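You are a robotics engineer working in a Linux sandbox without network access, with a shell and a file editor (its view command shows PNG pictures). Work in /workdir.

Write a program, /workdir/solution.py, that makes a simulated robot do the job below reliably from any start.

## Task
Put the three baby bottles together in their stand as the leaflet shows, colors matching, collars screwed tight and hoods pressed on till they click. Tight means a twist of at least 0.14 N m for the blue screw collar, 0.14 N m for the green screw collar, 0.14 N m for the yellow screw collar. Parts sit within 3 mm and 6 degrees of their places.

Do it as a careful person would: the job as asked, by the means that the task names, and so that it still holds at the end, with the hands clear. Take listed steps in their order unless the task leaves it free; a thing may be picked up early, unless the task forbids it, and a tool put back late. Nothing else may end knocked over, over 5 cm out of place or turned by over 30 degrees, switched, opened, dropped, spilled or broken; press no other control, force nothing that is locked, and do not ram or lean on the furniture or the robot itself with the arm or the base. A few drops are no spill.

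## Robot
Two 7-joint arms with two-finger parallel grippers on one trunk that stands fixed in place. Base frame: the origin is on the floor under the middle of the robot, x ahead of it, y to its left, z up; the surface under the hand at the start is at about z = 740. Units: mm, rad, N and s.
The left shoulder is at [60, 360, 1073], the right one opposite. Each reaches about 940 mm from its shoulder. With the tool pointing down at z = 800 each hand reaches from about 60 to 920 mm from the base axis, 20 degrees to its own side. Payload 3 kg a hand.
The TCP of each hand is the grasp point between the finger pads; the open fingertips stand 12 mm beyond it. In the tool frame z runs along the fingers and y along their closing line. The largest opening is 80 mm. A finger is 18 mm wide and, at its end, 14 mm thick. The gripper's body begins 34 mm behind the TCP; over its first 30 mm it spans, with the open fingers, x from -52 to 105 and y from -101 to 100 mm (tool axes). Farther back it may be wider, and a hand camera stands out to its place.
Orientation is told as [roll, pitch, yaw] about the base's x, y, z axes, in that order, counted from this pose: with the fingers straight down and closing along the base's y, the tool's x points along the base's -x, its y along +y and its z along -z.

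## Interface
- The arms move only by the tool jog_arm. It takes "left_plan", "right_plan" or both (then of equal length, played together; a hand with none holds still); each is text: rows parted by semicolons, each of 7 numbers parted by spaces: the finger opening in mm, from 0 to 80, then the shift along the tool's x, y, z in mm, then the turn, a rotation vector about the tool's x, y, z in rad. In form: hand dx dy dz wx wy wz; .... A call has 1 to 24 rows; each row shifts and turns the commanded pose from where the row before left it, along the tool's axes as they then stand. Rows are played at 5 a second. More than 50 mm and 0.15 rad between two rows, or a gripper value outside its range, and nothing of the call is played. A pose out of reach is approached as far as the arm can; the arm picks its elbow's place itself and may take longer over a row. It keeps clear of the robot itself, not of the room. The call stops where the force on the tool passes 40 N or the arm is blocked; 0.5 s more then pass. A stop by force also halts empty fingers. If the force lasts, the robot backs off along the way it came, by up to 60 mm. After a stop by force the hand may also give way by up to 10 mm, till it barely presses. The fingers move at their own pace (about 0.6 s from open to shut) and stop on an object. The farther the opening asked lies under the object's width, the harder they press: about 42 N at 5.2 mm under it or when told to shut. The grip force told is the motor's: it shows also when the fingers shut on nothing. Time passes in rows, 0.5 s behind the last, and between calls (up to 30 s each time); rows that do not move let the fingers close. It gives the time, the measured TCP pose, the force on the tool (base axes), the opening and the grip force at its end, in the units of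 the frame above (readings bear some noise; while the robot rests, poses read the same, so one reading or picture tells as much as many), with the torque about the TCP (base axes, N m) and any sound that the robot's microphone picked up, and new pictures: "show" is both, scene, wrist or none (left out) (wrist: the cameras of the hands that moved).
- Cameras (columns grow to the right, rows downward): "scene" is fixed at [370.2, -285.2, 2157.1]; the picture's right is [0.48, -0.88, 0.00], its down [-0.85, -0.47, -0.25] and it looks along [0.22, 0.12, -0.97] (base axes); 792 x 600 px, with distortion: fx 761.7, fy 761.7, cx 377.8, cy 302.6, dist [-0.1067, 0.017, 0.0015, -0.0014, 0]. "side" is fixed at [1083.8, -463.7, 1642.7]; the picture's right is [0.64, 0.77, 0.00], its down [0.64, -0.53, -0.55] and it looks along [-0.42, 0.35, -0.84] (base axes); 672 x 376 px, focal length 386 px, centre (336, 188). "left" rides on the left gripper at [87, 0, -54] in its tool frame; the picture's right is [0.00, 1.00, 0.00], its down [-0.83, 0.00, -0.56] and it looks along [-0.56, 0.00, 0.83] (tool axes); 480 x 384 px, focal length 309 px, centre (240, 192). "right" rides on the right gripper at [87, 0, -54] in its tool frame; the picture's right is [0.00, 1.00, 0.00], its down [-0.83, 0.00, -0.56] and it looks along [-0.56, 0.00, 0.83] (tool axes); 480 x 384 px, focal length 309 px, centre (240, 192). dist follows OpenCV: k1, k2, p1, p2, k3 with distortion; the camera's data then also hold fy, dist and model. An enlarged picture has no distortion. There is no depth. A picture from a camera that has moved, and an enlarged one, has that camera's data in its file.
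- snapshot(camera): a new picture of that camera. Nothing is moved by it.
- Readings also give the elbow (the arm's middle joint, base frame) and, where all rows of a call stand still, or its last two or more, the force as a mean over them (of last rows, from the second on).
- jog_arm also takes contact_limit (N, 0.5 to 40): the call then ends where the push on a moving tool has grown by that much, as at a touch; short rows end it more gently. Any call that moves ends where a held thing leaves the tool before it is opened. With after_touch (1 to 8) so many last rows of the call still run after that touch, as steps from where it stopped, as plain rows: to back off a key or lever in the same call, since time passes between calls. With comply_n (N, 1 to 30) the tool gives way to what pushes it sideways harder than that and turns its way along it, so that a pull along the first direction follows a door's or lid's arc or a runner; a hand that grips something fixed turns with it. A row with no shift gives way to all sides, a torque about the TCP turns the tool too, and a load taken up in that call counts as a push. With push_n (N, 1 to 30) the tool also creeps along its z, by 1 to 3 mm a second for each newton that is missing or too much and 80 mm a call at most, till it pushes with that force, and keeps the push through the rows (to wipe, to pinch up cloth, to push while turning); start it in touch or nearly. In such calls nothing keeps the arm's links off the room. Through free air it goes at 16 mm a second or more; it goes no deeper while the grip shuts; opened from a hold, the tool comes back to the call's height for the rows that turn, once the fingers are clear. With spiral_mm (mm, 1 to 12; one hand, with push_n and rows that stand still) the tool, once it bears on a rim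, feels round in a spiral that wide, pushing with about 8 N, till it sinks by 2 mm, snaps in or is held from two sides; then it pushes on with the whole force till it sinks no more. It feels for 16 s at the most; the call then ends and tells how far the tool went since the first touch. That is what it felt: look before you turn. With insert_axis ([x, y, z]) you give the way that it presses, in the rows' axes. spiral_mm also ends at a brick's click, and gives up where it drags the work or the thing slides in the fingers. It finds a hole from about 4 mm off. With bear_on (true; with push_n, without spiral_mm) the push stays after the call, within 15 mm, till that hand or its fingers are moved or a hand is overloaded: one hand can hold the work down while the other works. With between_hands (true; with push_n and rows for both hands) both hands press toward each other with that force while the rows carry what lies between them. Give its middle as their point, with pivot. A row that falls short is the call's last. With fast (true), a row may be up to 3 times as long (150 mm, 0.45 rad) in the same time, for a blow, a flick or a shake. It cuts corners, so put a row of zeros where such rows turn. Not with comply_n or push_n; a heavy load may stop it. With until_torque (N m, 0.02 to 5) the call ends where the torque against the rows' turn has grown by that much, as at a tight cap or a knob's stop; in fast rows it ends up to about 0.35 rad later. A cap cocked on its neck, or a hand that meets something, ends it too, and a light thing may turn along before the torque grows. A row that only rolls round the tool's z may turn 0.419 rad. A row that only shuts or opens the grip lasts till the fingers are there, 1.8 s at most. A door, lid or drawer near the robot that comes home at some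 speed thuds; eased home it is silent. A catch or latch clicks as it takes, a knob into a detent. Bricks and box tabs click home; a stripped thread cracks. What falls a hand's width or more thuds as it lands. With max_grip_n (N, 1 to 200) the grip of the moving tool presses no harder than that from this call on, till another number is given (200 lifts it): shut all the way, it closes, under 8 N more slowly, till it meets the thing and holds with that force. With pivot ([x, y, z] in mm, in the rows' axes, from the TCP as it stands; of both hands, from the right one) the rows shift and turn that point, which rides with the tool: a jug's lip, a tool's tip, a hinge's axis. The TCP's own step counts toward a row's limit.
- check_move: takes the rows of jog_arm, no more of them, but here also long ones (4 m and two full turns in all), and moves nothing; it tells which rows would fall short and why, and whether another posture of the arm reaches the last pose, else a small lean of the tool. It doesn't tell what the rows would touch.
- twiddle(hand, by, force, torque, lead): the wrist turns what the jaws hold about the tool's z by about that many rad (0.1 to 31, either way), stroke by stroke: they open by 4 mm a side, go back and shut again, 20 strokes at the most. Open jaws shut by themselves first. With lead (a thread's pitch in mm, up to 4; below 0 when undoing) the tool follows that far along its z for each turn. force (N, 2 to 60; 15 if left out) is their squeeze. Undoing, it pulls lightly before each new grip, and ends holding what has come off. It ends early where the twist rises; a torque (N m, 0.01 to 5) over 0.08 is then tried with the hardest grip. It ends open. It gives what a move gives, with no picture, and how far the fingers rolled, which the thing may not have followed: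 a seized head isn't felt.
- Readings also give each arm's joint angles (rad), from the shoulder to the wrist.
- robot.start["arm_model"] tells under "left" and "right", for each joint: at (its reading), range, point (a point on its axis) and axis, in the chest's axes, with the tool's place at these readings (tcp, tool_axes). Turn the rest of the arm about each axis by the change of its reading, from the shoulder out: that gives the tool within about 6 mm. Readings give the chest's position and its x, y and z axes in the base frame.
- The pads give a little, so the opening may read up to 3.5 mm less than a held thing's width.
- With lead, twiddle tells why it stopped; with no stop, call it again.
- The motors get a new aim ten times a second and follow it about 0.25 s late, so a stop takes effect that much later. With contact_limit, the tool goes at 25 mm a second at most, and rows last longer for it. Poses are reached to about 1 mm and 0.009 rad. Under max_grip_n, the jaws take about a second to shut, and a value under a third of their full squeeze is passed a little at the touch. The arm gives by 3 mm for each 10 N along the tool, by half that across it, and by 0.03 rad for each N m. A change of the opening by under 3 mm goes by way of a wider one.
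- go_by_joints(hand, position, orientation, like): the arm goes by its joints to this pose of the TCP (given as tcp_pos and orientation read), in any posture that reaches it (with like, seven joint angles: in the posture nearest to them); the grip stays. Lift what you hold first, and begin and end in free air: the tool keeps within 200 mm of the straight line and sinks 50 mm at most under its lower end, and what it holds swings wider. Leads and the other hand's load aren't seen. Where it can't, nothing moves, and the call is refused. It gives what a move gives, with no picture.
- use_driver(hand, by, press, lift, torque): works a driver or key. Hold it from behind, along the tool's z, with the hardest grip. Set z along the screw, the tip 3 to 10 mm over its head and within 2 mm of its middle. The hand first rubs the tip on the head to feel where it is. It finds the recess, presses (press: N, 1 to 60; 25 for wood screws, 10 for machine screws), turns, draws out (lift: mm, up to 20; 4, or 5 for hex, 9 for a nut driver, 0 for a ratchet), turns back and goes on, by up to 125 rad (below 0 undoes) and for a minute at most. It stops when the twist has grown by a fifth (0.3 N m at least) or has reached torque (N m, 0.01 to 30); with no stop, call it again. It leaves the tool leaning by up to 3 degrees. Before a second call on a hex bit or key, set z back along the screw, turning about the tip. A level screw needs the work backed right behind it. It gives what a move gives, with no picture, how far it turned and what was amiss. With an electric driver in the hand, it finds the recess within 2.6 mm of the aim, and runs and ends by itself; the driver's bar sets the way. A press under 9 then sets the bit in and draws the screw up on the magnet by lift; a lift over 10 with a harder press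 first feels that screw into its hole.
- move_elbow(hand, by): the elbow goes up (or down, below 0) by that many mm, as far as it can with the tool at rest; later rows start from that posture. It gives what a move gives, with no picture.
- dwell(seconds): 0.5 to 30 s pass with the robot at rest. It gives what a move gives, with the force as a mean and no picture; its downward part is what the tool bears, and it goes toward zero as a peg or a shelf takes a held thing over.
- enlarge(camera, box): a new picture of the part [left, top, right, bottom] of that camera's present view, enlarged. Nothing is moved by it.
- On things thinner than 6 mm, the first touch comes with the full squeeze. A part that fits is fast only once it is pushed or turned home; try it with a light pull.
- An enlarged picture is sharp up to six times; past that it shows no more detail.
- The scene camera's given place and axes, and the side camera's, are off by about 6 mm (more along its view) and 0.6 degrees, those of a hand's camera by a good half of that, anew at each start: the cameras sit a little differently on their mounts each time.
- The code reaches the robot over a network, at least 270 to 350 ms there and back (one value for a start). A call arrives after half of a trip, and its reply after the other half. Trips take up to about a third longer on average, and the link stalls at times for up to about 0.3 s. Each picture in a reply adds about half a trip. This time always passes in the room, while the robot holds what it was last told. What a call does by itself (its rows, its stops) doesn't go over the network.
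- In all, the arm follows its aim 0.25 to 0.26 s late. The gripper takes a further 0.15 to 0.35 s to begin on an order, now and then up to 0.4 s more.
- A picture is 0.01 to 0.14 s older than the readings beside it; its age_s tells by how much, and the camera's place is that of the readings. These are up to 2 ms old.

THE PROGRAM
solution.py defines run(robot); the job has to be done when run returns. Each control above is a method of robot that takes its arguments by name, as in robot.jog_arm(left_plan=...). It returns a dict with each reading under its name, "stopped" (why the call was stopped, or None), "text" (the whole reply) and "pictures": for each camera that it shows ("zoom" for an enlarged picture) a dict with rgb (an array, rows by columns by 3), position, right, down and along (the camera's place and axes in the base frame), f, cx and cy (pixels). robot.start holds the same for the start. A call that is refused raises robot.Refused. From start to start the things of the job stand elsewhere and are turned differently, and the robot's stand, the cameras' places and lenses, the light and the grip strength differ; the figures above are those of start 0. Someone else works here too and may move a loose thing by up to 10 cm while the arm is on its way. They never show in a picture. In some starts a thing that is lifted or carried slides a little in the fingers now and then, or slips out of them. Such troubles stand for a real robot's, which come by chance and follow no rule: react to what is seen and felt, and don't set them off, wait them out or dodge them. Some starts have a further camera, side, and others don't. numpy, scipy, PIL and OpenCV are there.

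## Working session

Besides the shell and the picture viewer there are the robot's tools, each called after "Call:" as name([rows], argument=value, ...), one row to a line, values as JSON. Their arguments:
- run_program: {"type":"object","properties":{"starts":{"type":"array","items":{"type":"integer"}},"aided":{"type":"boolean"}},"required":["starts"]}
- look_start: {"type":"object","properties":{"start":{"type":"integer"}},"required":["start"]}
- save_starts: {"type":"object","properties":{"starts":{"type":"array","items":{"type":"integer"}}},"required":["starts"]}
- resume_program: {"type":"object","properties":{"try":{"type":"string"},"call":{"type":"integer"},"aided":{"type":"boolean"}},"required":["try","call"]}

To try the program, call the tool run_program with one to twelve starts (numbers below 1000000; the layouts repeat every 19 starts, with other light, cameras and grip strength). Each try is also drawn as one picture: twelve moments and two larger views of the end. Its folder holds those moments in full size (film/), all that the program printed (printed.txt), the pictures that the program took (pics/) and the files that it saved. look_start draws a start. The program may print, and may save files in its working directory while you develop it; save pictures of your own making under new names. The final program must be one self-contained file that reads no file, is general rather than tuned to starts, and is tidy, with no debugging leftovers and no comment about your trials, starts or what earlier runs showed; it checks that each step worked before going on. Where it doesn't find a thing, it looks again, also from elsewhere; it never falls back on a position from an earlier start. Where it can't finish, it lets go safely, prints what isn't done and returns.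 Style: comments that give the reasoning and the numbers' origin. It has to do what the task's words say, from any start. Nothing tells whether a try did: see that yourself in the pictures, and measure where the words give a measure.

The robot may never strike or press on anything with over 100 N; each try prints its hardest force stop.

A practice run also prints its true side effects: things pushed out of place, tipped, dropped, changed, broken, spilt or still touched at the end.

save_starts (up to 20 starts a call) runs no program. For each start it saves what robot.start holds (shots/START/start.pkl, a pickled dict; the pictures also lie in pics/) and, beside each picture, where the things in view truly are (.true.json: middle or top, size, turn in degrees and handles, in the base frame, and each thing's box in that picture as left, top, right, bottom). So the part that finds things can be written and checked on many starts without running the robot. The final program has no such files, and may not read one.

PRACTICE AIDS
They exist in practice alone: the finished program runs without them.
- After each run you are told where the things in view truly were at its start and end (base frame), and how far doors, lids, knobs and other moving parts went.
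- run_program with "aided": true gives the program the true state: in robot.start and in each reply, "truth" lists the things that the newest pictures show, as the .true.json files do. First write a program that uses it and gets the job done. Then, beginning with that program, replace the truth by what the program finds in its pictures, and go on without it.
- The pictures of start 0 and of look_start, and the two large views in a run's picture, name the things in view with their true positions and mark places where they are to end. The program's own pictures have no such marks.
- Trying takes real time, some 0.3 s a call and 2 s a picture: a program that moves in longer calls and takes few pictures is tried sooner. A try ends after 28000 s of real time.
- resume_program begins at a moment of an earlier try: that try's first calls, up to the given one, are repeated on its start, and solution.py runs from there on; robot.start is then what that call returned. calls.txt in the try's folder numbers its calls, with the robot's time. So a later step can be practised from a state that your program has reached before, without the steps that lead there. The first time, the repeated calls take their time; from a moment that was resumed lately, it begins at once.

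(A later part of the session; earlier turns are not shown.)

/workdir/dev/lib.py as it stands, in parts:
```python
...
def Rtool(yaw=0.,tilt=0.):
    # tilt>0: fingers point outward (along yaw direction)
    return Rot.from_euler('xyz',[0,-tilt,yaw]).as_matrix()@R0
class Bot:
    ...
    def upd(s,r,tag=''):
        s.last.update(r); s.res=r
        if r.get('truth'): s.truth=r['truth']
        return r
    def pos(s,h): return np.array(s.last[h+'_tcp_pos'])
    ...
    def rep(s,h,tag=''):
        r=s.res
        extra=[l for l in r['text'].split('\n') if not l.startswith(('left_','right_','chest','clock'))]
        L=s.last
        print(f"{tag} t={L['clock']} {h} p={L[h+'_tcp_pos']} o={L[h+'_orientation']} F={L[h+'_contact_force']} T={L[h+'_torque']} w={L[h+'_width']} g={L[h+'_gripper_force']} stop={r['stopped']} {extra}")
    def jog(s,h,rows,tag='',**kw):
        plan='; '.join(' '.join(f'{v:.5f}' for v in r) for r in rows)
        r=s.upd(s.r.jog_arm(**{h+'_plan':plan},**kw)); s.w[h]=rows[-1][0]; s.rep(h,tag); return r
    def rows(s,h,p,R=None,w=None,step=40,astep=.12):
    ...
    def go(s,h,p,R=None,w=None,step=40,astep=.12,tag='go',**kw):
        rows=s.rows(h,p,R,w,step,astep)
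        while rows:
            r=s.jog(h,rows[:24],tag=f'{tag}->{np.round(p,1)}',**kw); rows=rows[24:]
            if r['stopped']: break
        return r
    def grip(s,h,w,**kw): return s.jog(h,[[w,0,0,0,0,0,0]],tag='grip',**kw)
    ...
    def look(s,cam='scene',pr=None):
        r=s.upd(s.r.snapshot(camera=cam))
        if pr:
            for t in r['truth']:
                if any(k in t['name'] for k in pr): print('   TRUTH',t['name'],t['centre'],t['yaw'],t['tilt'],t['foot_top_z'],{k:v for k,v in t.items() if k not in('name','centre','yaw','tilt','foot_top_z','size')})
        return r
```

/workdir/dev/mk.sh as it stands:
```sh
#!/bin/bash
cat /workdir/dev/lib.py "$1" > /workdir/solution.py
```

View /workdir/runs/003_start13/film.png

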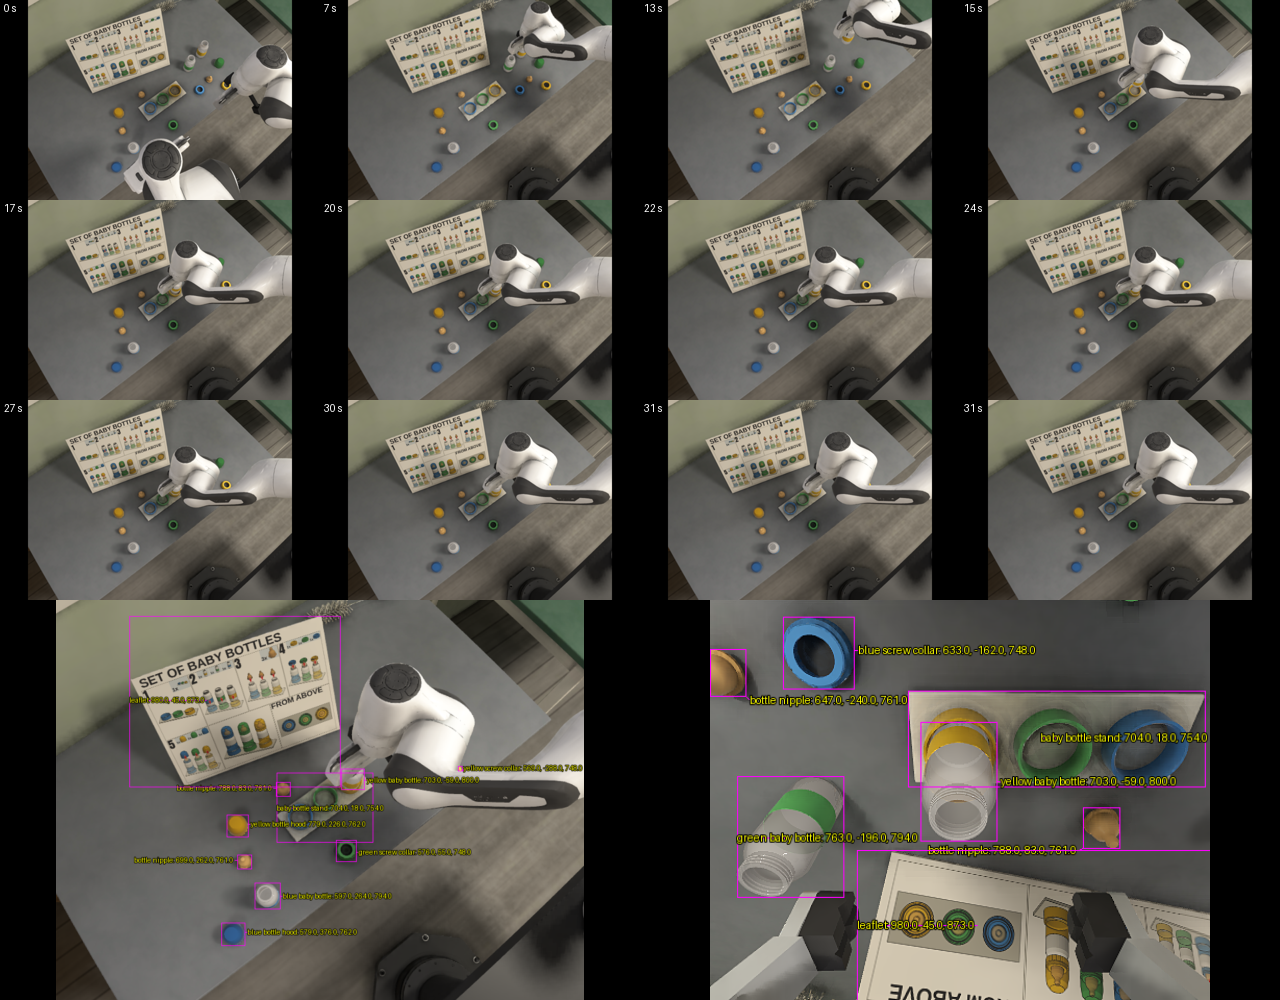

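```bash
cd /workdir; sed -i "s/if not l.startswith(('left_','right_','chest','clock'))\]/if not l.startswith(('left_','right_','chest','clock','left joints allow','right joints allow')) and l!=r['stopped']]/" dev/lib.py
cat >> dev/lib.py <<'E'
    def fine(s,h,p,R=None,tol=.4,n=4,**kw):
        if R is None: R=s.R(h)
        for i in range(n):
            if np.linalg.norm(s.pos(h)-p)<tol and np.linalg.norm(Rot.from_matrix(s.R(h).T@R).as_rotvec())<.003: break
            s.jog(h,s.rows(h,p,R)+[[s.w[h],0,0,0,0,0,0]],tag=f'fine->{np.round(p,1)}',**kw)
    def dw(s,h,t=1): s.upd(s.r.dwell(seconds=t)); s.rep(h,'dwell')
E
cat > dev/e2.py <<'E'
def run(robot):
    b=Bot(robot); h='right'
    b.w[h]=70
    c=np.array([703.3,-58.6])
    R=Rtool()
    b.go(h,[*c,900],R); b.dw(h); b.fine(h,[*c,900],R)
    b.go(h,[*c,825],R); b.dw(h); b.fine(h,[*c,825],R)
    b.grip(h,0,max_grip_n=30)
    b.dw(h)
    for k in range(3):
        b.jog(h,[[0,0,0,0,0,0,.05]]*4+[[0,0,0,0,0,0,0]]*3)
        b.look('right',['yellow baby','stand'])
    b.jog(h,[[0,0,0,0,0,0,-.05]]*12+[[0,0,0,0,0,0,0]]*3)
    for k in range(3):
        b.jog(h,[[0,0,0,-1,0,0,0]]*2+[[0,0,0,0,0,0,0]]*3)
        b.look('right',['yellow baby','stand'])
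    b.jog(h,[[0,0,0,0,0,0,0]]*10,push_n=25)
    b.look('right',['yellow baby','stand'])
    b.jog(h,[[0,0,0,0,0,0,.05]]*8,push_n=25)
    b.look('right',['yellow baby','stand'])
    b.grip(h,70)
    b.go(h,[*c,950],R)
    b.look('right',['yellow baby','stand'])
    n=np.array([647,-240.])
    b.go(h,[*n,950],R)
    b.go(h,[*n,810],R,w=50); b.fine(h,[*n,810],R,show='wrist')
    b.go(h,[*n,757],R,step=20); b.fine(h,[*n,757],R,show='wrist')
    b.grip(h,0,max_grip_n=10,show='wrist')
    b.look('right',['nipple'])
    b.go(h,[*n,950],R,show='wrist')
    b.look('right',['nipple'])
    b.go(h,[*c,950],R)
    b.go(h,[*c,885],R);b.fine(h,[*c,885],R,show='wrist')
    b.look('right',['nipple','yellow baby'])
    b.go(h,[*c,855],R,step=2,contact_limit=3)
    b.look('right',['nipple','yellow baby'])
    b.jog(h,[[0,0,0,0,0,0,0]]*8,push_n=8)
    b.look('right',['nipple','yellow baby'])
    b.grip(h,50)
    b.go(h,[*c,950],R)
    b.look('right',['nipple','yellow baby'])
    n=np.array([569,-288.])
    b.go(h,[*n,950],R)
    b.go(h,[*n,810],R,w=70); b.fine(h,[*n,810],R,show='wrist')
    b.go(h,[*n,754],R,step=20); b.fine(h,[*n,754],R,show='wrist')
    b.grip(h,0,max_grip_n=20,show='wrist')
    b.go(h,[*n,950],R,show='wrist')
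    b.go(h,[*c,950],R)
    b.go(h,[*c,915],R);b.fine(h,[*c,915],R,show='wrist')
    b.look('right',['nipple','yellow'])
    b.go(h,[*c,850],R,step=3,contact_limit=3)
    b.look('right',['nipple','yellow'])
    b.jog(h,[[0,0,0,0,0,0,0]]*8,push_n=8)
    b.look('right',['nipple','yellow'])
E
dev/mk.sh dev/e2.py
```

```text
(no output)
```

Call:
resume_program(try="003_start13", call=20, aided=true)

```text
start 13: the program ran to its end; ended at 162 s after 87 calls; force stops 0; side effects: bb collar yellow is still touched; picture: runs/004_start13/film.png
truly, at the start (base frame, mm): baby bottle stand middle [703.0, 18.0, 754.0], turned -90.0 degrees; blue baby bottle middle [597.0, 264.0, 794.0], turned -10.0 degrees; bottle nipple middle [699.0, 262.0, 761.0], turned -39.0 degrees; green baby bottle middle [763.0, -196.0, 794.0], turned 87.0 degrees; bottle nipple middle [647.0, -240.0, 761.0], turned -83.0 degrees; yellow baby bottle middle [785.0, -303.0, 794.0], turned 6.0 degrees; bottle nipple middle [788.0, 83.0, 761.0], turned -93.0 degrees; blue screw collar middle [633.0, -162.0, 748.0], turned 129.0 degrees; blue bottle hood middle [579.0, 376.0, 762.0], turned 118.0 degrees; green screw collar middle [576.0, 55.0, 748.0], turned 15.0 degrees; green bottle hood middle [683.0, -342.0, 762.0], turned -9.0 degrees; yellow screw collar middle [569.0, -288.0, 748.0], turned 99.0 degrees; yellow bottle hood middle [779.0, 226.0, 762.0], turned -123.0 degrees
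truly, at the end (base frame, mm): baby bottle stand middle [705.0, 18.0, 754.0], turned -90.0 degrees; blue baby bottle middle [597.0, 264.0, 794.0], turned -10.0 degrees; bottle nipple middle [699.0, 262.0, 761.0], turned -39.0 degrees; green baby bottle middle [763.0, -196.0, 794.0], turned 87.0 degrees; bottle nipple middle [704.0, -57.0, 869.0], turned -83.0 degrees; yellow baby bottle middle [704.0, -57.0, 800.0], turned -7.0 degrees; bottle nipple middle [788.0, 83.0, 761.0], turned -93.0 degrees; blue screw collar middle [633.0, -162.0, 748.0], turned 129.0 degrees; blue bottle hood middle [579.0, 376.0, 762.0], turned 118.0 degrees; green screw collar middle [576.0, 55.0, 748.0], turned 15.0 degrees; green bottle hood middle [683.0, -342.0, 762.0], turned -9.0 degrees; yellow screw collar middle [705.0, -57.0, 858.0], turned 99.0 degrees; yellow bottle hood middle [779.0, 226.0, 762.0], turned -123.0 degrees; leaflet middle [980.0, 45.0, 873.0], turned -105.0 degrees
59.9, 915.2] o=[0.0, 0.002, -0.003] F=[0.2, 0.4, -1.4] T=[-0.02, -0.01, 0.01] w=46.8 g=19.9 stop=None []
fine->[703.3 -58.6 915. ] t=148.7 right p=[704.6, -58.6, 916.2] o=[0.002, 0.002, -0.003] F=[-0.4, 0.8, 0.6] T=[0.02, 0.0, 0.02] w=46.8 g=19.4 stop=None []
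fine->[703.3 -58.6 915. ] t=150.0 right p=[703.4, -58.7, 915.2] o=[0.001, 0.002, 0.006] F=[-0.6, -0.4, -0.4] T=[0.01, -0.01, -0.01] w=46.8 g=19.2 stop=None []
fine->[703.3 -58.6 915. ] t=151.4 right p=[703.9, -59.4, 916.0] o=[-0.005, -0.005, -0.004] F=[-0.2, -0.9, -0.1] T=[0.01, 0.03, -0.02] w=46.8 g=19.4 stop=None []
fine->[703.3 -58.6 915. ] t=152.8 right p=[703.3, -58.7, 915.2] o=[0.002, 0.002, -0.004] F=[0.5, 0.2, 0.9] T=[0.0, -0.01, 0.0] w=46.8 g=19.6 stop=None []
   TRUTH bottle nipple [699.0, 262.0, 761.0] -39.0 0 [740.0, 782.0] {}
   TRUTH bottle nipple [705.0, -57.0, 869.0] -82.0 0 [848.0, 890.0] {}
   TRUTH yellow baby bottle [704.0, -58.0, 800.0] -7.0 0 [746.0, 854.0] {}
   TRUTH bottle nipple [788.0, 83.0, 761.0] -93.0 0 [740.0, 782.0] {}
   TRUTH yellow screw collar [704.0, -59.0, 909.0] 99.0 0 [901.0, 917.0] {}
   TRUTH yellow bottle hood [779.0, 226.0, 762.0] -123.0 0 [740.0, 784.0] {}
go->[703.3 -58.6 850. ] t=158.0 right p=[703.6, -57.4, 864.1] o=[0.002, 0.002, 0.005] F=[-0.4, 0.9, -0.3] T=[0.0, -0.02, -0.03] w=46.8 g=19.2 stop=stopped in row 19 (right hand): the force on the tool changed by as much as was asked; the commanded pose now lies on the row's line, as far along as the tool got []
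   TRUTH bottle nipple [699.0, 262.0, 761.0] -39.0 0 [740.0, 782.0] {}
   TRUTH bottle nipple [703.0, -57.0, 869.0] -83.0 0 [848.0, 890.0] {}
   TRUTH yellow baby bottle [704.0, -57.0, 800.0] -7.0 0 [746.0, 854.0] {}
   TRUTH bottle nipple [788.0, 83.0, 761.0] -93.0 0 [740.0, 782.0] {}
   TRUTH yellow screw collar [704.0, -57.0, 858.0] 99.0 0 [850.0, 866.0] {}
   TRUTH yellow bottle hood [779.0, 226.0, 762.0] -123.0 0 [740.0, 784.0] {}
 t=160.9 right p=[704.3, -57.4, 864.0] o=[0.004, -0.002, 0.006] F=[-1.7, -0.8, 8.4] T=[-0.02, 0.02, 0.01] w=46.7 g=19.2 stop=None []
   TRUTH bottle nipple [699.0, 262.0, 761.0] -39.0 0 [740.0, 782.0] {}
   TRUTH bottle nipple [704.0, -57.0, 869.0] -83.0 0 [848.0, 890.0] {}
   TRUTH yellow baby bottle [704.0, -57.0, 800.0] -7.0 0 [746.0, 854.0] {}
   TRUTH bottle nipple [788.0, 83.0, 761.0] -93.0 0 [740.0, 782.0] {}
   TRUTH yellow screw collar [705.0, -57.0, 858.0] 99.0 0 [850.0, 866.0] {}
   TRUTH yellow bottle hood [779.0, 226.0, 762.0] -123.0 0 [740.0, 784.0] {}
```

```bash
cd /workdir; cat > dev/show.sh <<'E'
#!/bin/bash
sed -E 's/stopped in row ([0-9]+) \((left|right) hand\): the force on the tool changed by as much as was asked; the commanded pose now lies on the row.s line, as far along as the tool got/CONTACT row \1/; s/ stop=None \[\]//; s/ \{\}//; s/, /,/g' runs/$1*/printed.txt
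E
chmod +x dev/show.sh; dev/show.sh 004 | grep -v -E 'TRUTH.*(761.0|762.0)\]' | cut -c1-220 | head -90; ls runs/004_start13/pics | grep png | tr '\n' ' '
```

```text
go->[703.3 -58.6 900. ] t=33.4 right p=[701.3,-57.6,901.4] o=[0.0,0.0,-0.003] F=[0.6,-0.9,0.3] T=[0.01,0.03,0.0] w=70.5 g=0.2
dwell t=35.2 right p=[701.1,-57.7,900.9] o=[0.0,0.0,-0.003] F=[-0.1,-0.4,0.2] T=[-0.02,-0.01,0.0] w=70.5 g=0.1
fine->[703.3 -58.6 900. ] t=36.4 right p=[703.4,-58.1,899.7] o=[0.0,0.0,-0.003] F=[-0.6,-0.3,-0.5] T=[0.03,0.04,0.02] w=70.5 g=0.1
fine->[703.3 -58.6 900. ] t=37.7 right p=[703.4,-58.1,899.9] o=[0.0,0.0,0.005] F=[1.0,0.1,0.5] T=[-0.01,-0.04,0.0] w=70.5 g=0.1
fine->[703.3 -58.6 900. ] t=38.9 right p=[702.8,-58.8,899.0] o=[0.0,0.0,-0.004] F=[0.1,-0.4,-1.0] T=[0.01,-0.01,0.04] w=70.5 g=0.0
fine->[703.3 -58.6 900. ] t=40.1 right p=[703.2,-59.1,899.6] o=[0.0,0.0,0.005] F=[0.0,0.4,0.8] T=[0.03,0.02,0.0] w=70.5 g=0.1
go->[703.3 -58.6 825. ] t=41.4 right p=[703.5,-58.6,826.0] o=[0.002,-0.004,-0.005] F=[-0.6,0.9,0.2] T=[0.02,-0.04,0.04] w=70.5 g=0.1
dwell t=43.2 right p=[703.7,-59.1,825.3] o=[0.002,-0.002,-0.005] F=[-0.4,0.1,-0.4] T=[0.01,0.01,0.0] w=70.5 g=0.0
fine->[703.3 -58.6 825. ] t=44.4 right p=[703.0,-58.2,825.7] o=[0.002,-0.002,0.005] F=[-0.2,-0.3,0.1] T=[0.02,0.02,-0.05] w=70.5 g=0.0
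fine->[703.3 -58.6 825. ] t=45.6 right p=[703.4,-58.6,824.3] o=[-0.003,0.002,-0.002] F=[-0.2,0.4,-0.3] T=[0.03,0.0,0.04] w=70.5 g=0.2
fine->[703.3 -58.6 825. ] t=46.8 right p=[702.3,-57.7,824.3] o=[-0.003,0.002,-0.002] F=[0.2,0.1,0.7] T=[0.0,0.04,-0.01] w=70.5 g=0.0
fine->[703.3 -58.6 825. ] t=48.0 right p=[703.9,-59.2,825.8] o=[0.003,-0.003,-0.002] F=[0.7,0.4,0.6] T=[0.01,-0.07,0.03] w=70.5 g=0.1
grip t=49.8 right p=[703.9,-59.0,825.8] o=[0.001,-0.003,-0.002] F=[-0.6,0.0,2.0] T=[-0.04,0.04,-0.01] w=47.3 g=29.9
dwell t=51.7 right p=[703.9,-59.1,825.8] o=[0.001,-0.005,-0.002] F=[-0.7,0.3,2.1] T=[-0.07,0.02,0.05] w=47.3 g=29.3
 t=53.9 right p=[704.2,-59.2,825.9] o=[0.007,0.0,-0.197] F=[-0.1,2.8,1.9] T=[0.1,0.01,0.03] w=47.3 g=29.5
   TRUTH baby bottle stand [704.0,18.0,754.0] -90.0 0 [740.0,768.0]
   TRUTH yellow baby bottle [704.0,-59.0,800.0] 3.0 1 [746.0,855.0]
 t=56.6 right p=[704.2,-59.3,825.9] o=[0.007,0.001,-0.402] F=[-0.3,0.3,2.8] T=[0.0,-0.01,-0.04] w=47.3 g=30.1
   TRUTH baby bottle stand [704.0,18.0,754.0] -90.0 0 [740.0,768.0]
   TRUTH yellow baby bottle [704.0,-59.0,800.0] -9.0 1 [746.0,855.0]
 t=59.3 right p=[704.1,-59.5,825.9] o=[0.007,0.005,-0.597] F=[0.1,1.5,3.0] T=[0.0,0.06,0.06] w=47.3 g=28.9
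   TRUTH baby bottle stand [704.0,18.0,754.0] -90.0 0 [740.0,768.0]
   TRUTH yellow baby bottle [704.0,-59.0,800.0] -20.0 1 [746.0,855.0]
 t=63.6 right p=[703.2,-59.7,825.6] o=[0.004,0.0,0.002] F=[-0.5,0.6,2.0] T=[-0.02,0.01,0.01] w=47.3 g=29.9
 t=65.4 right p=[703.3,-59.8,826.3] o=[0.004,0.0,0.002] F=[1.0,-0.2,0.8] T=[0.0,0.01,0.02] w=47.3 g=29.6
   TRUTH baby bottle stand [704.0,18.0,754.0] -90.0 0 [740.0,768.0]
   TRUTH yellow baby bottle [703.0,-59.0,801.0] 14.0 1 [747.0,856.0]
 t=67.8 right p=[703.2,-59.5,829.0] o=[0.004,0.0,0.002] F=[0.4,0.2,-0.1] T=[0.02,-0.01,0.01] w=47.3 g=29.7
   TRUTH baby bottle stand [704.0,18.0,754.0] -90.0 0 [740.0,768.0]
   TRUTH yellow baby bottle [703.0,-59.0,804.0] 14.0 1 [749.0,858.0]
 t=70.1 right p=[704.1,-60.1,831.3] o=[0.006,0.0,0.002] F=[0.0,1.0,0.3] T=[0.05,0.05,-0.06] w=47.3 g=30.1
   TRUTH baby bottle stand [704.0,18.0,754.0] -90.0 0 [740.0,768.0]
   TRUTH yellow baby bottle [704.0,-60.0,806.0] 14.0 1 [751.0,860.0]
 t=73.4 right p=[705.2,-58.9,825.1] o=[0.002,-0.008,0.002] F=[-7.9,-1.5,23.7] T=[-0.22,0.11,-0.07] w=47.3 g=29.3
   TRUTH baby bottle stand [704.0,18.0,754.0] -90.0 0 [740.0,768.0]
   TRUTH yellow baby bottle [705.0,-59.0,800.0] 14.0 1 [745.0,854.0]
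 t=76.3 right p=[704.9,-58.0,824.7] o=[0.003,-0.009,-0.384] F=[-7.3,-1.8,24.0] T=[-0.32,0.22,0.37] w=47.3 g=29.7
   TRUTH baby bottle stand [704.0,18.0,754.0] -90.0 0 [740.0,768.0]
   TRUTH yellow baby bottle [705.0,-58.0,800.0] -7.0 1 [745.0,854.0]
grip t=79.0 right p=[706.0,-58.7,825.2] o=[0.003,-0.01,-0.396] F=[-0.4,-0.6,0.0] T=[-0.04,0.02,0.01] w=70.3 g=0.1
go->[703.3 -58.6 950. ] t=80.8 right p=[702.8,-61.1,935.1] o=[0.007,0.009,-0.002] F=[-0.2,-0.5,-0.1] T=[0.04,0.06,-0.01] w=70.3 g=0.1
   TRUTH baby bottle stand [705.0,18.0,754.0] -90.0 0 [740.0,768.0]
   TRUTH yellow baby bottle [704.0,-58.0,800.0] -7.0 0 [746.0,854.0]
go->[ 647. -240.  950.] t=83.2 right p=[645.1,-238.6,951.9] o=[0.0,0.0,0.0] F=[0.0,0.5,-0.2] T=[-0.03,-0.02,0.01] w=70.3 g=0.1
go->[ 647. -240.  810.] t=85.5 right p=[646.6,-240.5,809.3] o=[-0.004,-0.003,-0.002] F=[-0.8,0.7,0.7] T=[0.0,0.02,0.0] w=50.3 g=0.1
fine->[ 647. -240.  810.] t=86.7 right p=[647.9,-239.7,809.4] o=[0.001,0.003,-0.002] F=[-0.2,0.1,0.5] T=[-0.01,-0.02,-0.01] w=50.3 g=0.0
fine->[ 647. -240.  810.] t=88.2 right p=[647.9,-239.7,809.4] o=[0.001,0.003,-0.002] F=[1.1,0.5,-0.8] T=[0.01,0.01,-0.02] w=50.3 g=0.0
fine->[ 647. -240.  810.] t=89.5 right p=[647.1,-240.3,809.3] o=[-0.003,-0.004,0.007] F=[-0.2,-0.3,-0.5] T=[0.01,0.02,0.0] w=50.3 g=0.1
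fine->[ 647. -240.  810.] t=90.8 right p=[646.6,-239.8,810.4] o=[0.004,0.004,-0.002] F=[0.3,-0.3,-0.2] T=[0.0,0.0,-0.01] w=50.3 g=0.1
go->[ 647. -240.  757.] t=92.4 right p=[645.9,-240.4,759.4] o=[-0.003,-0.002,-0.002] F=[0.0,0.5,-0.1] T=[0.01,0.02,0.02] w=50.3 g=0.1
fine->[ 647. -240.  757.] t=93.6 right p=[647.2,-241.3,756.6] o=[-0.003,-0.002,-0.002] F=[-0.6,-0.1,-0.2] T=[-0.05,-0.02,0.02] w=50.3 g=0.1
fine->[ 647. -240.  757.] t=95.0 right p=[647.5,-239.2,756.7] o=[0.005,-0.002,0.007] F=[-0.2,0.1,-0.6] T=[0.0,0.04,0.01] w=50.3 g=0.0
fine->[ 647. -240.  757.] t=96.4 right p=[646.9,-239.8,756.8] o=[-0.002,0.005,-0.004] F=[-0.1,0.2,-0.2] T=[-0.01,0.0,-0.02] w=50.3 g=0.1
fine->[ 647. -240.  757.] t=97.8 right p=[647.8,-240.8,756.8] o=[0.005,-0.002,-0.002] F=[-0.6,0.3,0.0] T=[0.0,-0.02,0.03] w=50.3 g=0.0
grip t=100.4 right p=[647.8,-240.7,756.8] o=[0.005,-0.002,-0.002] F=[0.2,0.4,0.1] T=[0.02,0.0,0.01] w=32.5 g=8.6
go->[ 647. -240.  950.] t=102.9 right p=[648.1,-240.0,946.7] o=[0.0,-0.002,0.005] F=[0.2,1.4,-0.8] T=[0.04,0.02,0.0] w=32.5 g=9.0
   TRUTH bottle nipple [647.0,-239.0,952.0] -81.0 1 [930.0,973.0]
go->[703.3 -58.6 950. ] t=105.3 right p=[704.3,-58.1,953.0] o=[-0.005,0.004,-0.006] F=[0.9,0.7,0.2] T=[0.02,0.0,0.0] w=32.5 g=9.4
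go->[703.3 -58.6 885. ] t=106.5 right p=[701.0,-59.4,884.1] o=[0.0,-0.001,0.003] F=[-0.4,0.2,0.0] T=[-0.07,0.02,-0.02] w=32.5 g=9.1
fine->[703.3 -58.6 885. ] t=107.8 right p=[703.1,-57.9,883.8] o=[0.0,0.0,0.003] F=[-0.1,0.6,0.2] T=[0.01,0.03,0.01] w=32.5 g=9.3
fine->[703.3 -58.6 885. ] t=109.1 right p=[703.0,-58.3,885.8] o=[0.0,0.0,-0.005] F=[0.9,1.0,0.2] T=[0.01,0.04,0.01] w=32.5 g=9.3
fine->[703.3 -58.6 885. ] t=110.5 right p=[703.7,-59.1,885.1] o=[0.0,-0.002,0.003] F=[0.3,-0.8,1.2] T=[0.01,-0.01,-0.01] w=32.5 g=8.7
fine->[703.3 -58.6 885. ] t=111.8 right p=[702.7,-58.5,884.9] o=[0.0,0.0,0.003] F=[-0.3,0.0,0.0] T=[-0.02,0.01,0.01] w=32.5 g=9.2
   TRUTH bottle nipple [702.0,-58.0,890.0] -81.0 1 [868.0,911.0]
   TRUTH yellow baby bottle [704.0,-58.0,800.0] -7.0 0 [746.0,854.0]
go->[703.3 -58.6 855. ] t=115.8 right p=[705.3,-58.0,866.3] o=[0.0,0.0,-0.005] F=[0.1,0.2,0.2] T=[0.06,-0.02,-0.01] w=32.5 g=9.2 stop=CONTACT row 12 []
   TRUTH bottle nipple [705.0,-58.0,871.0] -82.0 1 [850.0,892.0]
   TRUTH yellow baby bottle [704.0,-58.0,800.0] -7.0 0 [746.0,854.0]
 t=118.7 right p=[705.6,-57.2,866.3] o=[-0.002,-0.005,-0.005] F=[-1.3,-2.2,8.0] T=[-0.08,0.05,0.0] w=32.5 g=9.7
   TRUTH bottle nipple [705.0,-57.0,871.0] -82.0 1 [849.0,892.0]
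   TRUTH yellow baby bottle [704.0,-57.0,800.0] -7.0 0 [746.0,854.0]
grip t=121.1 right p=[705.5,-57.0,866.4] o=[-0.002,-0.005,-0.005] F=[0.4,-0.5,0.7] T=[0.0,0.03,0.01] w=50.6 g=0.0
go->[703.3 -58.6 950. ] t=122.6 right p=[703.7,-59.9,944.8] o=[0.004,0.0,0.004] F=[0.5,0.8,0.0] T=[0.03,0.05,0.01] w=50.6 g=0.1
   TRUTH bottle nipple [705.0,-57.0,869.0] -82.0 0 [848.0,890.0]
   TRUTH yellow baby bottle [704.0,-58.0,800.0] -7.0 0 [746.0,854.0]
go->[ 569. -288.  950.] t=125.3 right p=[566.0,-286.0,951.3] o=[0.003,-0.001,-0.002] F=[-0.5,0.1,0.0] T=[-0.01,0.02,0.02] w=50.6 g=0.0
go->[ 569. -288.  810.] t=126.9 right p=[570.4,-288.7,809.8] o=[0.0,0.005,-0.002] F=[0.7,-0.1,0.2] T=[-0.02,-0.02,-0.01] w=70.2 g=0.1
fine->[ 569. -288.  810.] t=128.1 right p=[568.7,-288.0,809.8] o=[-0.004,0.002,0.003] F=[0.0,0.7,-0.7] T=[0.01,0.03,0.01] w=70.2 g=0.1
fine->[ 569. -288.  810.] t=129.5 right p=[568.7,-288.0,809.8] o=[-0.004,0.002,0.003] F=[-0.7,0.4,0.6] T=[-0.01,0.0,-0.02] w=70.2 g=0.0
fine->[ 569. -288.  810.] t=130.9 right p=[569.5,-289.1,811.0] o=[0.004,-0.005,-0.006] F=[0.4,0.6,0.6] T=[0.02,0.0,0.0] w=70.2 g=0.0
fine->[ 569. -288.  810.] t=132.3 right p=[568.9,-288.3,809.9] o=[-0.004,0.0,0.004] F=[0.2,0.4,-0.3] T=[-0.01,0.01,0.0] w=70.2 g=0.0
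go->[ 569. -288.  754.] t=134.0 right p=[570.0,-287.4,754.8] o=[0.003,0.002,-0.003] F=[0.5,0.3,0.8] T=[-0.02,0.02,0.03] w=70.2 g=0.1
fine->[ 569. -288.  754.] t=135.3 right p=[569.3,-288.3,752.9] o=[0.003,0.002,0.006] F=[-0.6,-0.4,0.0] T=[-0.06,-0.03,0.02] w=70.2 g=0.0
fine->[ 569. -288.  754.] t=136.6 right p=[568.6,-287.8,754.0] o=[0.003,0.002,-0.003] F=[-0.5,0.0,0.3] T=[0.01,0.0,0.01] w=70.2 g=0.1
fine->[ 569. -288.  754.] t=138.0 right p=[568.0,-288.6,754.2] o=[-0.002,-0.005,-0.003] F=[0.0,-1.3,0.1] T=[0.01,0.0,-0.01] w=70.2 g=0.1
fine->[ 569. -288.  754.] t=139.5 right p=[569.0,-287.2,754.3] o=[0.004,0.002,0.005] F=[0.6,0.2,-0.5] T=[0.0,0.01,0.0] w=70.2 g=0.0
grip t=141.9 right p=[568.9,-287.3,754.3] o=[0.004,0.002,0.005] F=[-0.4,-0.4,0.1] T=[-0.01,0.03,0.02] w=46.8 g=19.4
go->[ 569. -288.  950.] t=143.9 right p=[568.8,-285.0,947.5] o=[-0.009,0.0,-0.007] F=[0.6,-0.7,-0.4] T=[0.01,0.0,-0.02] w=46.8 g=19.4
go->[703.3 -58.6 950. ] t=146.2 right p=[703.7,-57.8,950.6] o=[0.002,-0.003,0.007] F=[0.0,-0.2,-0.2] T=[0.03,-0.01,0.01] w=46.8 g=19.4
go->[703.3 -58.6 915. ] t=147.5 right p=[699.9,-59.9,915.2] o=[0.0,0.002,-0.003] F=[0.2,0.4,-1.4] T=[-0.02,-0.01,0.01] w=46.8 g=19.9
026_scene.png 045_right.png 048_right.png 050_right.png 054_right.png 056_right.png 059_right.png 061_right.png 064_right.png 067_right.png 071_right.png 072_right.png 073_right.png 075_right.png 077_right.png 078_right.png 080_right.png 081_right.png 082_right.png 084_right.png 085_right.png 086_right.png 090_right.png 091_right.png 092_right.png 093_right.png 094_right.png 097_right.png 100_right.png 103_right.png 107_right.png 108_right.png 109_right.png 110_right.png 113_right.png 114_right.png 115_right.png 116_right.png 117_right.png 119_right.png 122_right.png 123_right.png 125_right.png 126_right.png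 127_right.png 129_right.png 132_right.png 
```

```bash
cd /workdir; cat > dev/sheet.py <<'E'
import sys,cv2,numpy as np
def sheet(files,out,cols=3,w=480):
    ims=[]
    for f in files:
        im=cv2.imread(f) if isinstance(f,str) else f
        im=cv2.resize(im,(w,int(w*.8)),interpolation=cv2.INTER_AREA)
        if isinstance(f,str): cv2.putText(im,f.split('/')[-1],(3,14),0,.45,(0,0,255))
        ims.append(im)
    while len(ims)%cols: ims.append(np.zeros_like(ims[0]))
    cv2.imwrite(out,np.vstack([np.hstack(ims[i:i+cols]) for i in range(0,len(ims),cols)]))
if __name__=='__main__':
    sheet(sys.argv[3:],'/workdir/dev/sheet.png',int(sys.argv[1]),int(sys.argv[2]))
E
cd runs/004_start13/pics; python3 /workdir/dev/sheet.py 3 480 075_right.png 081_right.png 093_right.png 103_right.png 110_right.png 117_right.png 126_right.png 132_right.png ../../003_start13/pics/010_right.png
cd /workdir; cat > dev/e3.py <<'E'
def run(robot):
    b=Bot(robot); h='right'
    b.w[h]=0
    for k in range(16):
        b.jog(h,[[0,0,0,0,0,0,.1]]*(1 if k<0 else 3),push_n=8,max_grip_n=30)
        b.look('right',['yellow b','yellow s'])
        if k==3 or k==9:
            b.grip(h,58)
            b.jog(h,[[58,0,0,0,0,0,-.3]]*6+[[58,0,0,0,0,0,0]]*2)
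            b.look('right',['yellow b','yellow s'])
            b.grip(h,0)
E
dev/mk.sh dev/e3.py
```

```text
(no output)
```

View /workdir/dev/sheet.png

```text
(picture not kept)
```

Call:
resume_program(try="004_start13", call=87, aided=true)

```text
start 13: the program ran to its end; ended at 171 s after 40 calls; force stops 0; side effects: bb collar yellow is still touched; picture: runs/005_start13/film.png
truly, at the start (base frame, mm): baby bottle stand middle [703.0, 18.0, 754.0], turned -90.0 degrees; blue baby bottle middle [597.0, 264.0, 794.0], turned -10.0 degrees; bottle nipple middle [699.0, 262.0, 761.0], turned -39.0 degrees; green baby bottle middle [763.0, -196.0, 794.0], turned 87.0 degrees; bottle nipple middle [647.0, -240.0, 761.0], turned -83.0 degrees; yellow baby bottle middle [785.0, -303.0, 794.0], turned 6.0 degrees; bottle nipple middle [788.0, 83.0, 761.0], turned -93.0 degrees; blue screw collar middle [633.0, -162.0, 748.0], turned 129.0 degrees; blue bottle hood middle [579.0, 376.0, 762.0], turned 118.0 degrees; green screw collar middle [576.0, 55.0, 748.0], turned 15.0 degrees; green bottle hood middle [683.0, -342.0, 762.0], turned -9.0 degrees; yellow screw collar middle [569.0, -288.0, 748.0], turned 99.0 degrees; yellow bottle hood middle [779.0, 226.0, 762.0], turned -123.0 degrees
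truly, at the end (base frame, mm): baby bottle stand middle [705.0, 18.0, 754.0], turned -90.0 degrees; blue baby bottle middle [597.0, 264.0, 794.0], turned -10.0 degrees; bottle nipple middle [699.0, 262.0, 761.0], turned -39.0 degrees; green baby bottle middle [763.0, -196.0, 794.0], turned 87.0 degrees; bottle nipple middle [705.0, -57.0, 869.0], turned -82.0 degrees; yellow baby bottle middle [705.0, -58.0, 800.0], turned -9.0 degrees; bottle nipple middle [788.0, 83.0, 761.0], turned -93.0 degrees; blue screw collar middle [633.0, -162.0, 748.0], turned 129.0 degrees; blue bottle hood middle [579.0, 376.0, 762.0], turned 118.0 degrees; green screw collar middle [576.0, 55.0, 748.0], turned 15.0 degrees; green bottle hood middle [683.0, -342.0, 762.0], turned -9.0 degrees; yellow screw collar middle [573.0, -294.0, 748.0], turned -54.0 degrees; yellow bottle hood middle [779.0, 226.0, 762.0], turned -123.0 degrees
8.0, 800.0] -9.0 0 [746.0, 854.0] {}
   TRUTH yellow screw collar [575.0, -286.0, 748.0] 49.0 0 [740.0, 756.0] {}
   TRUTH yellow bottle hood [779.0, 226.0, 762.0] -123.0 0 [740.0, 784.0] {}
grip t=159.6 right p=[569.1, -288.2, 765.3] o=[0.002, -0.005, 0.601] F=[-0.3, -0.4, 1.0] T=[-0.04, -0.04, 0.0] w=39.6 g=28.2 stop=None []
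 t=161.2 right p=[571.1, -287.5, 765.0] o=[-0.004, -0.01, 0.297] F=[1.2, 1.5, 6.6] T=[0.04, 0.01, 0.01] w=39.6 g=27.9 stop=None []
   TRUTH yellow baby bottle [705.0, -58.0, 800.0] -9.0 0 [746.0, 854.0] {}
   TRUTH yellow screw collar [577.0, -286.0, 748.0] 32.0 0 [740.0, 756.0] {}
   TRUTH yellow bottle hood [779.0, 226.0, 762.0] -123.0 0 [740.0, 784.0] {}
 t=163.0 right p=[570.6, -287.3, 765.0] o=[0.002, -0.005, 0.0] F=[-1.6, -1.2, 9.4] T=[-0.15, 0.0, 0.02] w=39.6 g=27.3 stop=None []
   TRUTH yellow baby bottle [705.0, -58.0, 800.0] -9.0 0 [746.0, 854.0] {}
   TRUTH yellow screw collar [577.0, -287.0, 748.0] 15.0 0 [740.0, 756.0] {}
   TRUTH yellow bottle hood [779.0, 226.0, 762.0] -123.0 0 [740.0, 784.0] {}
 t=164.9 right p=[570.8, -287.8, 765.0] o=[0.002, -0.006, -0.302] F=[0.4, 0.1, 9.4] T=[-0.19, 0.02, 0.05] w=39.6 g=28.5 stop=None []
   TRUTH yellow baby bottle [705.0, -58.0, 800.0] -9.0 0 [746.0, 854.0] {}
   TRUTH yellow screw collar [577.0, -290.0, 748.0] -2.0 0 [740.0, 756.0] {}
   TRUTH yellow bottle hood [779.0, 226.0, 762.0] -123.0 0 [740.0, 784.0] {}
 t=166.8 right p=[571.1, -287.9, 765.0] o=[0.003, -0.004, -0.6] F=[3.0, -0.8, 6.9] T=[-0.17, -0.02, 0.04] w=39.6 g=28.3 stop=None []
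   TRUTH yellow baby bottle [705.0, -58.0, 800.0] -9.0 0 [746.0, 854.0] {}
   TRUTH yellow screw collar [576.0, -292.0, 748.0] -19.0 0 [740.0, 756.0] {}
   TRUTH yellow bottle hood [779.0, 226.0, 762.0] -123.0 0 [740.0, 784.0] {}
 t=168.9 right p=[571.2, -288.8, 764.8] o=[0.003, -0.005, -0.901] F=[1.9, -1.9, 6.8] T=[-0.02, 0.05, -0.02] w=39.6 g=27.6 stop=None []
   TRUTH yellow baby bottle [705.0, -58.0, 800.0] -9.0 0 [746.0, 854.0] {}
   TRUTH yellow screw collar [575.0, -293.0, 748.0] -37.0 0 [740.0, 756.0] {}
   TRUTH yellow bottle hood [779.0, 226.0, 762.0] -123.0 0 [740.0, 784.0] {}
 t=170.8 right p=[571.0, -288.6, 764.8] o=[0.004, 0.0, -1.203] F=[1.3, -2.1, 8.3] T=[-0.05, 0.12, 0.05] w=39.6 g=27.4 stop=None []
   TRUTH yellow baby bottle [705.0, -58.0, 800.0] -9.0 0 [746.0, 854.0] {}
   TRUTH yellow screw collar [573.0, -294.0, 748.0] -54.0 0 [740.0, 756.0] {}
   TRUTH yellow bottle hood [779.0, 226.0, 762.0] -123.0 0 [740.0, 784.0] {}
```

```bash
cd /workdir; dev/show.sh 005 | grep -v -E 'TRUTH.*(761.0|762.0)\]' | cut -c1-260
```

```text
 t=128.6 right p=[569.2,-289.3,810.2] o=[0.0,-0.006,-0.302] F=[0.2,1.1,0.0] T=[0.06,0.0,0.02] w=40.1 g=0.2
   TRUTH yellow baby bottle [705.0,-58.0,800.0] -9.0 0 [746.0,854.0]
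   TRUTH yellow screw collar [569.0,-288.0,748.0] 99.0 0 [740.0,756.0]
 t=130.6 right p=[568.4,-288.6,800.2] o=[0.002,-0.002,-0.6] F=[-0.2,-0.4,0.1] T=[0.06,-0.01,0.0] w=0.1 g=0.0
   TRUTH yellow baby bottle [705.0,-58.0,800.0] -9.0 0 [746.0,854.0]
   TRUTH yellow screw collar [569.0,-288.0,748.0] 99.0 0 [740.0,756.0]
 t=132.5 right p=[569.3,-288.4,791.1] o=[0.003,-0.002,-0.904] F=[1.0,0.1,0.5] T=[-0.01,-0.04,0.0] w=0.1 g=0.1
   TRUTH yellow baby bottle [705.0,-58.0,800.0] -9.0 0 [746.0,854.0]
   TRUTH yellow screw collar [569.0,-288.0,748.0] 99.0 0 [740.0,756.0]
 t=134.3 right p=[569.2,-289.1,780.6] o=[0.004,0.0,-1.204] F=[0.3,-0.2,0.2] T=[-0.02,0.0,0.0] w=0.1 g=0.1
   TRUTH yellow baby bottle [705.0,-58.0,800.0] -9.0 0 [746.0,854.0]
   TRUTH yellow screw collar [569.0,-288.0,748.0] 99.0 0 [740.0,756.0]
grip t=136.5 right p=[569.2,-289.2,780.7] o=[0.003,-0.002,-1.201] F=[0.5,-1.3,0.3] T=[0.03,-0.01,0.02] w=57.8 g=0.2
 t=138.8 right p=[569.6,-288.3,782.2] o=[-0.004,-0.002,0.6] F=[-0.4,0.8,0.6] T=[0.0,0.0,-0.01] w=57.8 g=0.1
   TRUTH yellow baby bottle [705.0,-58.0,800.0] -9.0 0 [746.0,854.0]
   TRUTH yellow screw collar [569.0,-288.0,748.0] 99.0 0 [740.0,756.0]
grip t=141.6 right p=[569.6,-288.2,782.3] o=[-0.004,-0.002,0.6] F=[-1.3,-0.1,0.2] T=[-0.02,-0.01,-0.01] w=0.0 g=21.5
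 t=143.0 right p=[569.6,-288.3,772.6] o=[0.0,-0.002,0.297] F=[-0.9,0.7,0.2] T=[0.01,0.0,-0.04] w=0.0 g=21.6
   TRUTH yellow baby bottle [705.0,-58.0,800.0] -9.0 0 [746.0,854.0]
   TRUTH yellow screw collar [569.0,-288.0,748.0] 99.0 0 [740.0,756.0]
 t=144.8 right p=[570.3,-288.3,768.2] o=[0.0,-0.003,-0.001] F=[-1.1,-1.6,9.0] T=[-0.04,0.08,-0.04] w=0.0 g=21.9
   TRUTH yellow baby bottle [705.0,-58.0,800.0] -9.0 0 [746.0,854.0]
   TRUTH yellow screw collar [570.0,-288.0,748.0] 94.0 0 [740.0,756.0]
 t=146.8 right p=[570.3,-288.7,768.2] o=[0.004,-0.005,-0.298] F=[0.0,-1.0,9.8] T=[-0.07,0.04,0.01] w=0.0 g=21.7
   TRUTH yellow baby bottle [705.0,-58.0,800.0] -9.0 0 [746.0,854.0]
   TRUTH yellow screw collar [570.0,-287.0,748.0] 84.0 0 [740.0,756.0]
 t=148.7 right p=[569.8,-288.6,768.2] o=[0.002,-0.002,-0.602] F=[-1.4,-0.4,8.0] T=[-0.03,0.05,0.01] w=0.0 g=21.4
   TRUTH yellow baby bottle [705.0,-58.0,800.0] -9.0 0 [746.0,854.0]
   TRUTH yellow screw collar [570.0,-287.0,748.0] 72.0 0 [740.0,756.0]
 t=150.6 right p=[569.6,-288.1,768.1] o=[0.0,-0.002,-0.9] F=[-1.1,-0.4,5.9] T=[-0.03,0.05,-0.04] w=0.0 g=21.2
   TRUTH yellow baby bottle [705.0,-58.0,800.0] -9.0 0 [746.0,854.0]
   TRUTH yellow screw collar [571.0,-287.0,748.0] 61.0 0 [740.0,756.0]
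 t=152.5 right p=[569.9,-288.3,768.1] o=[-0.001,-0.002,-1.203] F=[-1.5,-1.6,8.3] T=[-0.03,0.12,-0.01] w=0.0 g=21.5
   TRUTH yellow baby bottle [705.0,-58.0,800.0] -9.0 0 [746.0,854.0]
   TRUTH yellow screw collar [572.0,-287.0,748.0] 49.0 0 [740.0,756.0]
grip t=155.0 right p=[569.8,-288.4,768.2] o=[-0.004,0.0,-1.208] F=[0.2,0.6,0.5] T=[0.0,0.03,0.01] w=58.3 g=0.1
 t=157.5 right p=[569.1,-288.2,765.3] o=[0.0,-0.005,0.602] F=[-0.3,0.1,0.0] T=[-0.01,-0.01,-0.01] w=58.3 g=0.0
   TRUTH yellow baby bottle [705.0,-58.0,800.0] -9.0 0 [746.0,854.0]
   TRUTH yellow screw collar [575.0,-286.0,748.0] 49.0 0 [740.0,756.0]
grip t=159.6 right p=[569.1,-288.2,765.3] o=[0.002,-0.005,0.601] F=[-0.3,-0.4,1.0] T=[-0.04,-0.04,0.0] w=39.6 g=28.2
 t=161.2 right p=[571.1,-287.5,765.0] o=[-0.004,-0.01,0.297] F=[1.2,1.5,6.6] T=[0.04,0.01,0.01] w=39.6 g=27.9
   TRUTH yellow baby bottle [705.0,-58.0,800.0] -9.0 0 [746.0,854.0]
   TRUTH yellow screw collar [577.0,-286.0,748.0] 32.0 0 [740.0,756.0]
 t=163.0 right p=[570.6,-287.3,765.0] o=[0.002,-0.005,0.0] F=[-1.6,-1.2,9.4] T=[-0.15,0.0,0.02] w=39.6 g=27.3
   TRUTH yellow baby bottle [705.0,-58.0,800.0] -9.0 0 [746.0,854.0]
   TRUTH yellow screw collar [577.0,-287.0,748.0] 15.0 0 [740.0,756.0]
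 t=164.9 right p=[570.8,-287.8,765.0] o=[0.002,-0.006,-0.302] F=[0.4,0.1,9.4] T=[-0.19,0.02,0.05] w=39.6 g=28.5
   TRUTH yellow baby bottle [705.0,-58.0,800.0] -9.0 0 [746.0,854.0]
   TRUTH yellow screw collar [577.0,-290.0,748.0] -2.0 0 [740.0,756.0]
 t=166.8 right p=[571.1,-287.9,765.0] o=[0.003,-0.004,-0.6] F=[3.0,-0.8,6.9] T=[-0.17,-0.02,0.04] w=39.6 g=28.3
   TRUTH yellow baby bottle [705.0,-58.0,800.0] -9.0 0 [746.0,854.0]
   TRUTH yellow screw collar [576.0,-292.0,748.0] -19.0 0 [740.0,756.0]
 t=168.9 right p=[571.2,-288.8,764.8] o=[0.003,-0.005,-0.901] F=[1.9,-1.9,6.8] T=[-0.02,0.05,-0.02] w=39.6 g=27.6
   TRUTH yellow baby bottle [705.0,-58.0,800.0] -9.0 0 [746.0,854.0]
   TRUTH yellow screw collar [575.0,-293.0,748.0] -37.0 0 [740.0,756.0]
 t=170.8 right p=[571.0,-288.6,764.8] o=[0.004,0.0,-1.203] F=[1.3,-2.1,8.3] T=[-0.05,0.12,0.05] w=39.6 g=27.4
   TRUTH yellow baby bottle [705.0,-58.0,800.0] -9.0 0 [746.0,854.0]
   TRUTH yellow screw collar [573.0,-294.0,748.0] -54.0 0 [740.0,756.0]
```

Call:
resume_program(try="004_start13", call=107, aided=true)

```text
start 13: the program ran to its end; ended at 202 s after 40 calls; force stops 0; side effects: bb collar yellow is still touched; bb nipple green is still touched; picture: runs/006_start13/film.png
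truly, at the start (base frame, mm): baby bottle stand middle [703.0, 18.0, 754.0], turned -90.0 degrees; blue baby bottle middle [597.0, 264.0, 794.0], turned -10.0 degrees; bottle nipple middle [699.0, 262.0, 761.0], turned -39.0 degrees; green baby bottle middle [763.0, -196.0, 794.0], turned 87.0 degrees; bottle nipple middle [647.0, -240.0, 761.0], turned -83.0 degrees; yellow baby bottle middle [785.0, -303.0, 794.0], turned 6.0 degrees; bottle nipple middle [788.0, 83.0, 761.0], turned -93.0 degrees; blue screw collar middle [633.0, -162.0, 748.0], turned 129.0 degrees; blue bottle hood middle [579.0, 376.0, 762.0], turned 118.0 degrees; green screw collar middle [576.0, 55.0, 748.0], turned 15.0 degrees; green bottle hood middle [683.0, -342.0, 762.0], turned -9.0 degrees; yellow screw collar middle [569.0, -288.0, 748.0], turned 99.0 degrees; yellow bottle hood middle [779.0, 226.0, 762.0], turned -123.0 degrees
truly, at the end (base frame, mm): baby bottle stand middle [705.0, 18.0, 754.0], turned -90.0 degrees; blue baby bottle middle [597.0, 264.0, 794.0], turned -10.0 degrees; bottle nipple middle [699.0, 262.0, 761.0], turned -39.0 degrees; green baby bottle middle [763.0, -196.0, 794.0], turned 87.0 degrees; bottle nipple middle [706.0, -58.0, 869.0], turned -140.0 degrees; yellow baby bottle middle [706.0, -58.0, 800.0], turned -63.0 degrees; bottle nipple middle [788.0, 83.0, 761.0], turned -93.0 degrees; blue screw collar middle [633.0, -162.0, 748.0], turned 129.0 degrees; blue bottle hood middle [579.0, 376.0, 762.0], turned 118.0 degrees; green screw collar middle [576.0, 55.0, 748.0], turned 15.0 degrees; green bottle hood middle [683.0, -342.0, 762.0], turned -9.0 degrees; yellow screw collar middle [705.0, -59.0, 856.0], turned -174.0 degrees;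 yellow bottle hood middle [779.0, 226.0, 762.0], turned -123.0 degrees; leaflet middle [980.0, 45.0, 873.0], turned -105.0 degrees
] -12.0 0 [746.0, 854.0] {}
   TRUTH yellow screw collar [705.0, -58.0, 857.0] -71.0 0 [848.0, 865.0] {}
   TRUTH yellow bottle hood [779.0, 226.0, 762.0] -123.0 0 [740.0, 784.0] {}
grip t=189.8 right p=[705.1, -58.5, 855.9] o=[-0.002, -0.007, 0.607] F=[-0.6, 0.6, 6.8] T=[0.0, 0.1, 0.01] w=46.1 g=30.5 stop=None []
 t=191.3 right p=[705.2, -58.2, 855.7] o=[-0.003, -0.005, 0.311] F=[0.8, -0.1, 9.1] T=[0.02, -0.06, -0.03] w=46.1 g=30.1 stop=None []
   TRUTH yellow baby bottle [706.0, -58.0, 800.0] -13.0 0 [746.0, 854.0] {}
   TRUTH yellow screw collar [706.0, -58.0, 856.0] -88.0 0 [848.0, 865.0] {}
   TRUTH yellow bottle hood [779.0, 226.0, 762.0] -123.0 0 [740.0, 784.0] {}
 t=193.4 right p=[705.3, -58.1, 855.6] o=[-0.002, -0.005, 0.012] F=[-1.1, 1.7, 8.9] T=[0.02, 0.02, 0.06] w=46.1 g=30.6 stop=None []
   TRUTH yellow baby bottle [706.0, -58.0, 800.0] -14.0 0 [746.0, 854.0] {}
   TRUTH yellow screw collar [706.0, -58.0, 856.0] -105.0 0 [848.0, 864.0] {}
   TRUTH yellow bottle hood [779.0, 226.0, 762.0] -123.0 0 [740.0, 784.0] {}
 t=195.4 right p=[704.9, -57.9, 855.6] o=[0.002, -0.007, -0.287] F=[0.1, 1.2, 6.3] T=[-0.01, 0.04, 0.07] w=46.1 g=30.7 stop=None []
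   TRUTH yellow baby bottle [705.0, -58.0, 800.0] -18.0 0 [746.0, 854.0] {}
   TRUTH yellow screw collar [705.0, -58.0, 856.0] -123.0 0 [848.0, 865.0] {}
   TRUTH yellow bottle hood [779.0, 226.0, 762.0] -123.0 0 [740.0, 784.0] {}
 t=197.4 right p=[705.5, -58.6, 855.6] o=[0.003, -0.003, -0.588] F=[-0.1, 1.0, 7.7] T=[-0.12, -0.04, 0.05] w=46.1 g=30.5 stop=None []
   TRUTH yellow baby bottle [706.0, -58.0, 800.0] -33.0 0 [746.0, 854.0] {}
   TRUTH yellow screw collar [706.0, -59.0, 856.0] -140.0 1 [848.0, 865.0] {}
   TRUTH yellow bottle hood [779.0, 226.0, 762.0] -123.0 0 [740.0, 784.0] {}
 t=199.4 right p=[705.1, -58.2, 855.6] o=[0.003, -0.005, -0.888] F=[-0.8, 1.0, 7.5] T=[-0.07, 0.09, 0.04] w=46.1 g=30.0 stop=None []
   TRUTH yellow baby bottle [705.0, -58.0, 800.0] -47.0 0 [746.0, 854.0] {}
   TRUTH yellow screw collar [705.0, -59.0, 856.0] -157.0 0 [848.0, 865.0] {}
   TRUTH yellow bottle hood [779.0, 226.0, 762.0] -123.0 0 [740.0, 784.0] {}
 t=201.3 right p=[705.3, -58.2, 855.6] o=[0.003, -0.006, -1.187] F=[-0.6, -0.9, 7.4] T=[-0.07, 0.14, 0.07] w=46.1 g=30.0 stop=None []
   TRUTH yellow baby bottle [706.0, -58.0, 800.0] -63.0 0 [746.0, 854.0] {}
   TRUTH yellow screw collar [705.0, -59.0, 856.0] -174.0 0 [848.0, 865.0] {}
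   TRUTH yellow bottle hood [779.0, 226.0, 762.0] -123.0 0 [740.0, 784.0] {}
```

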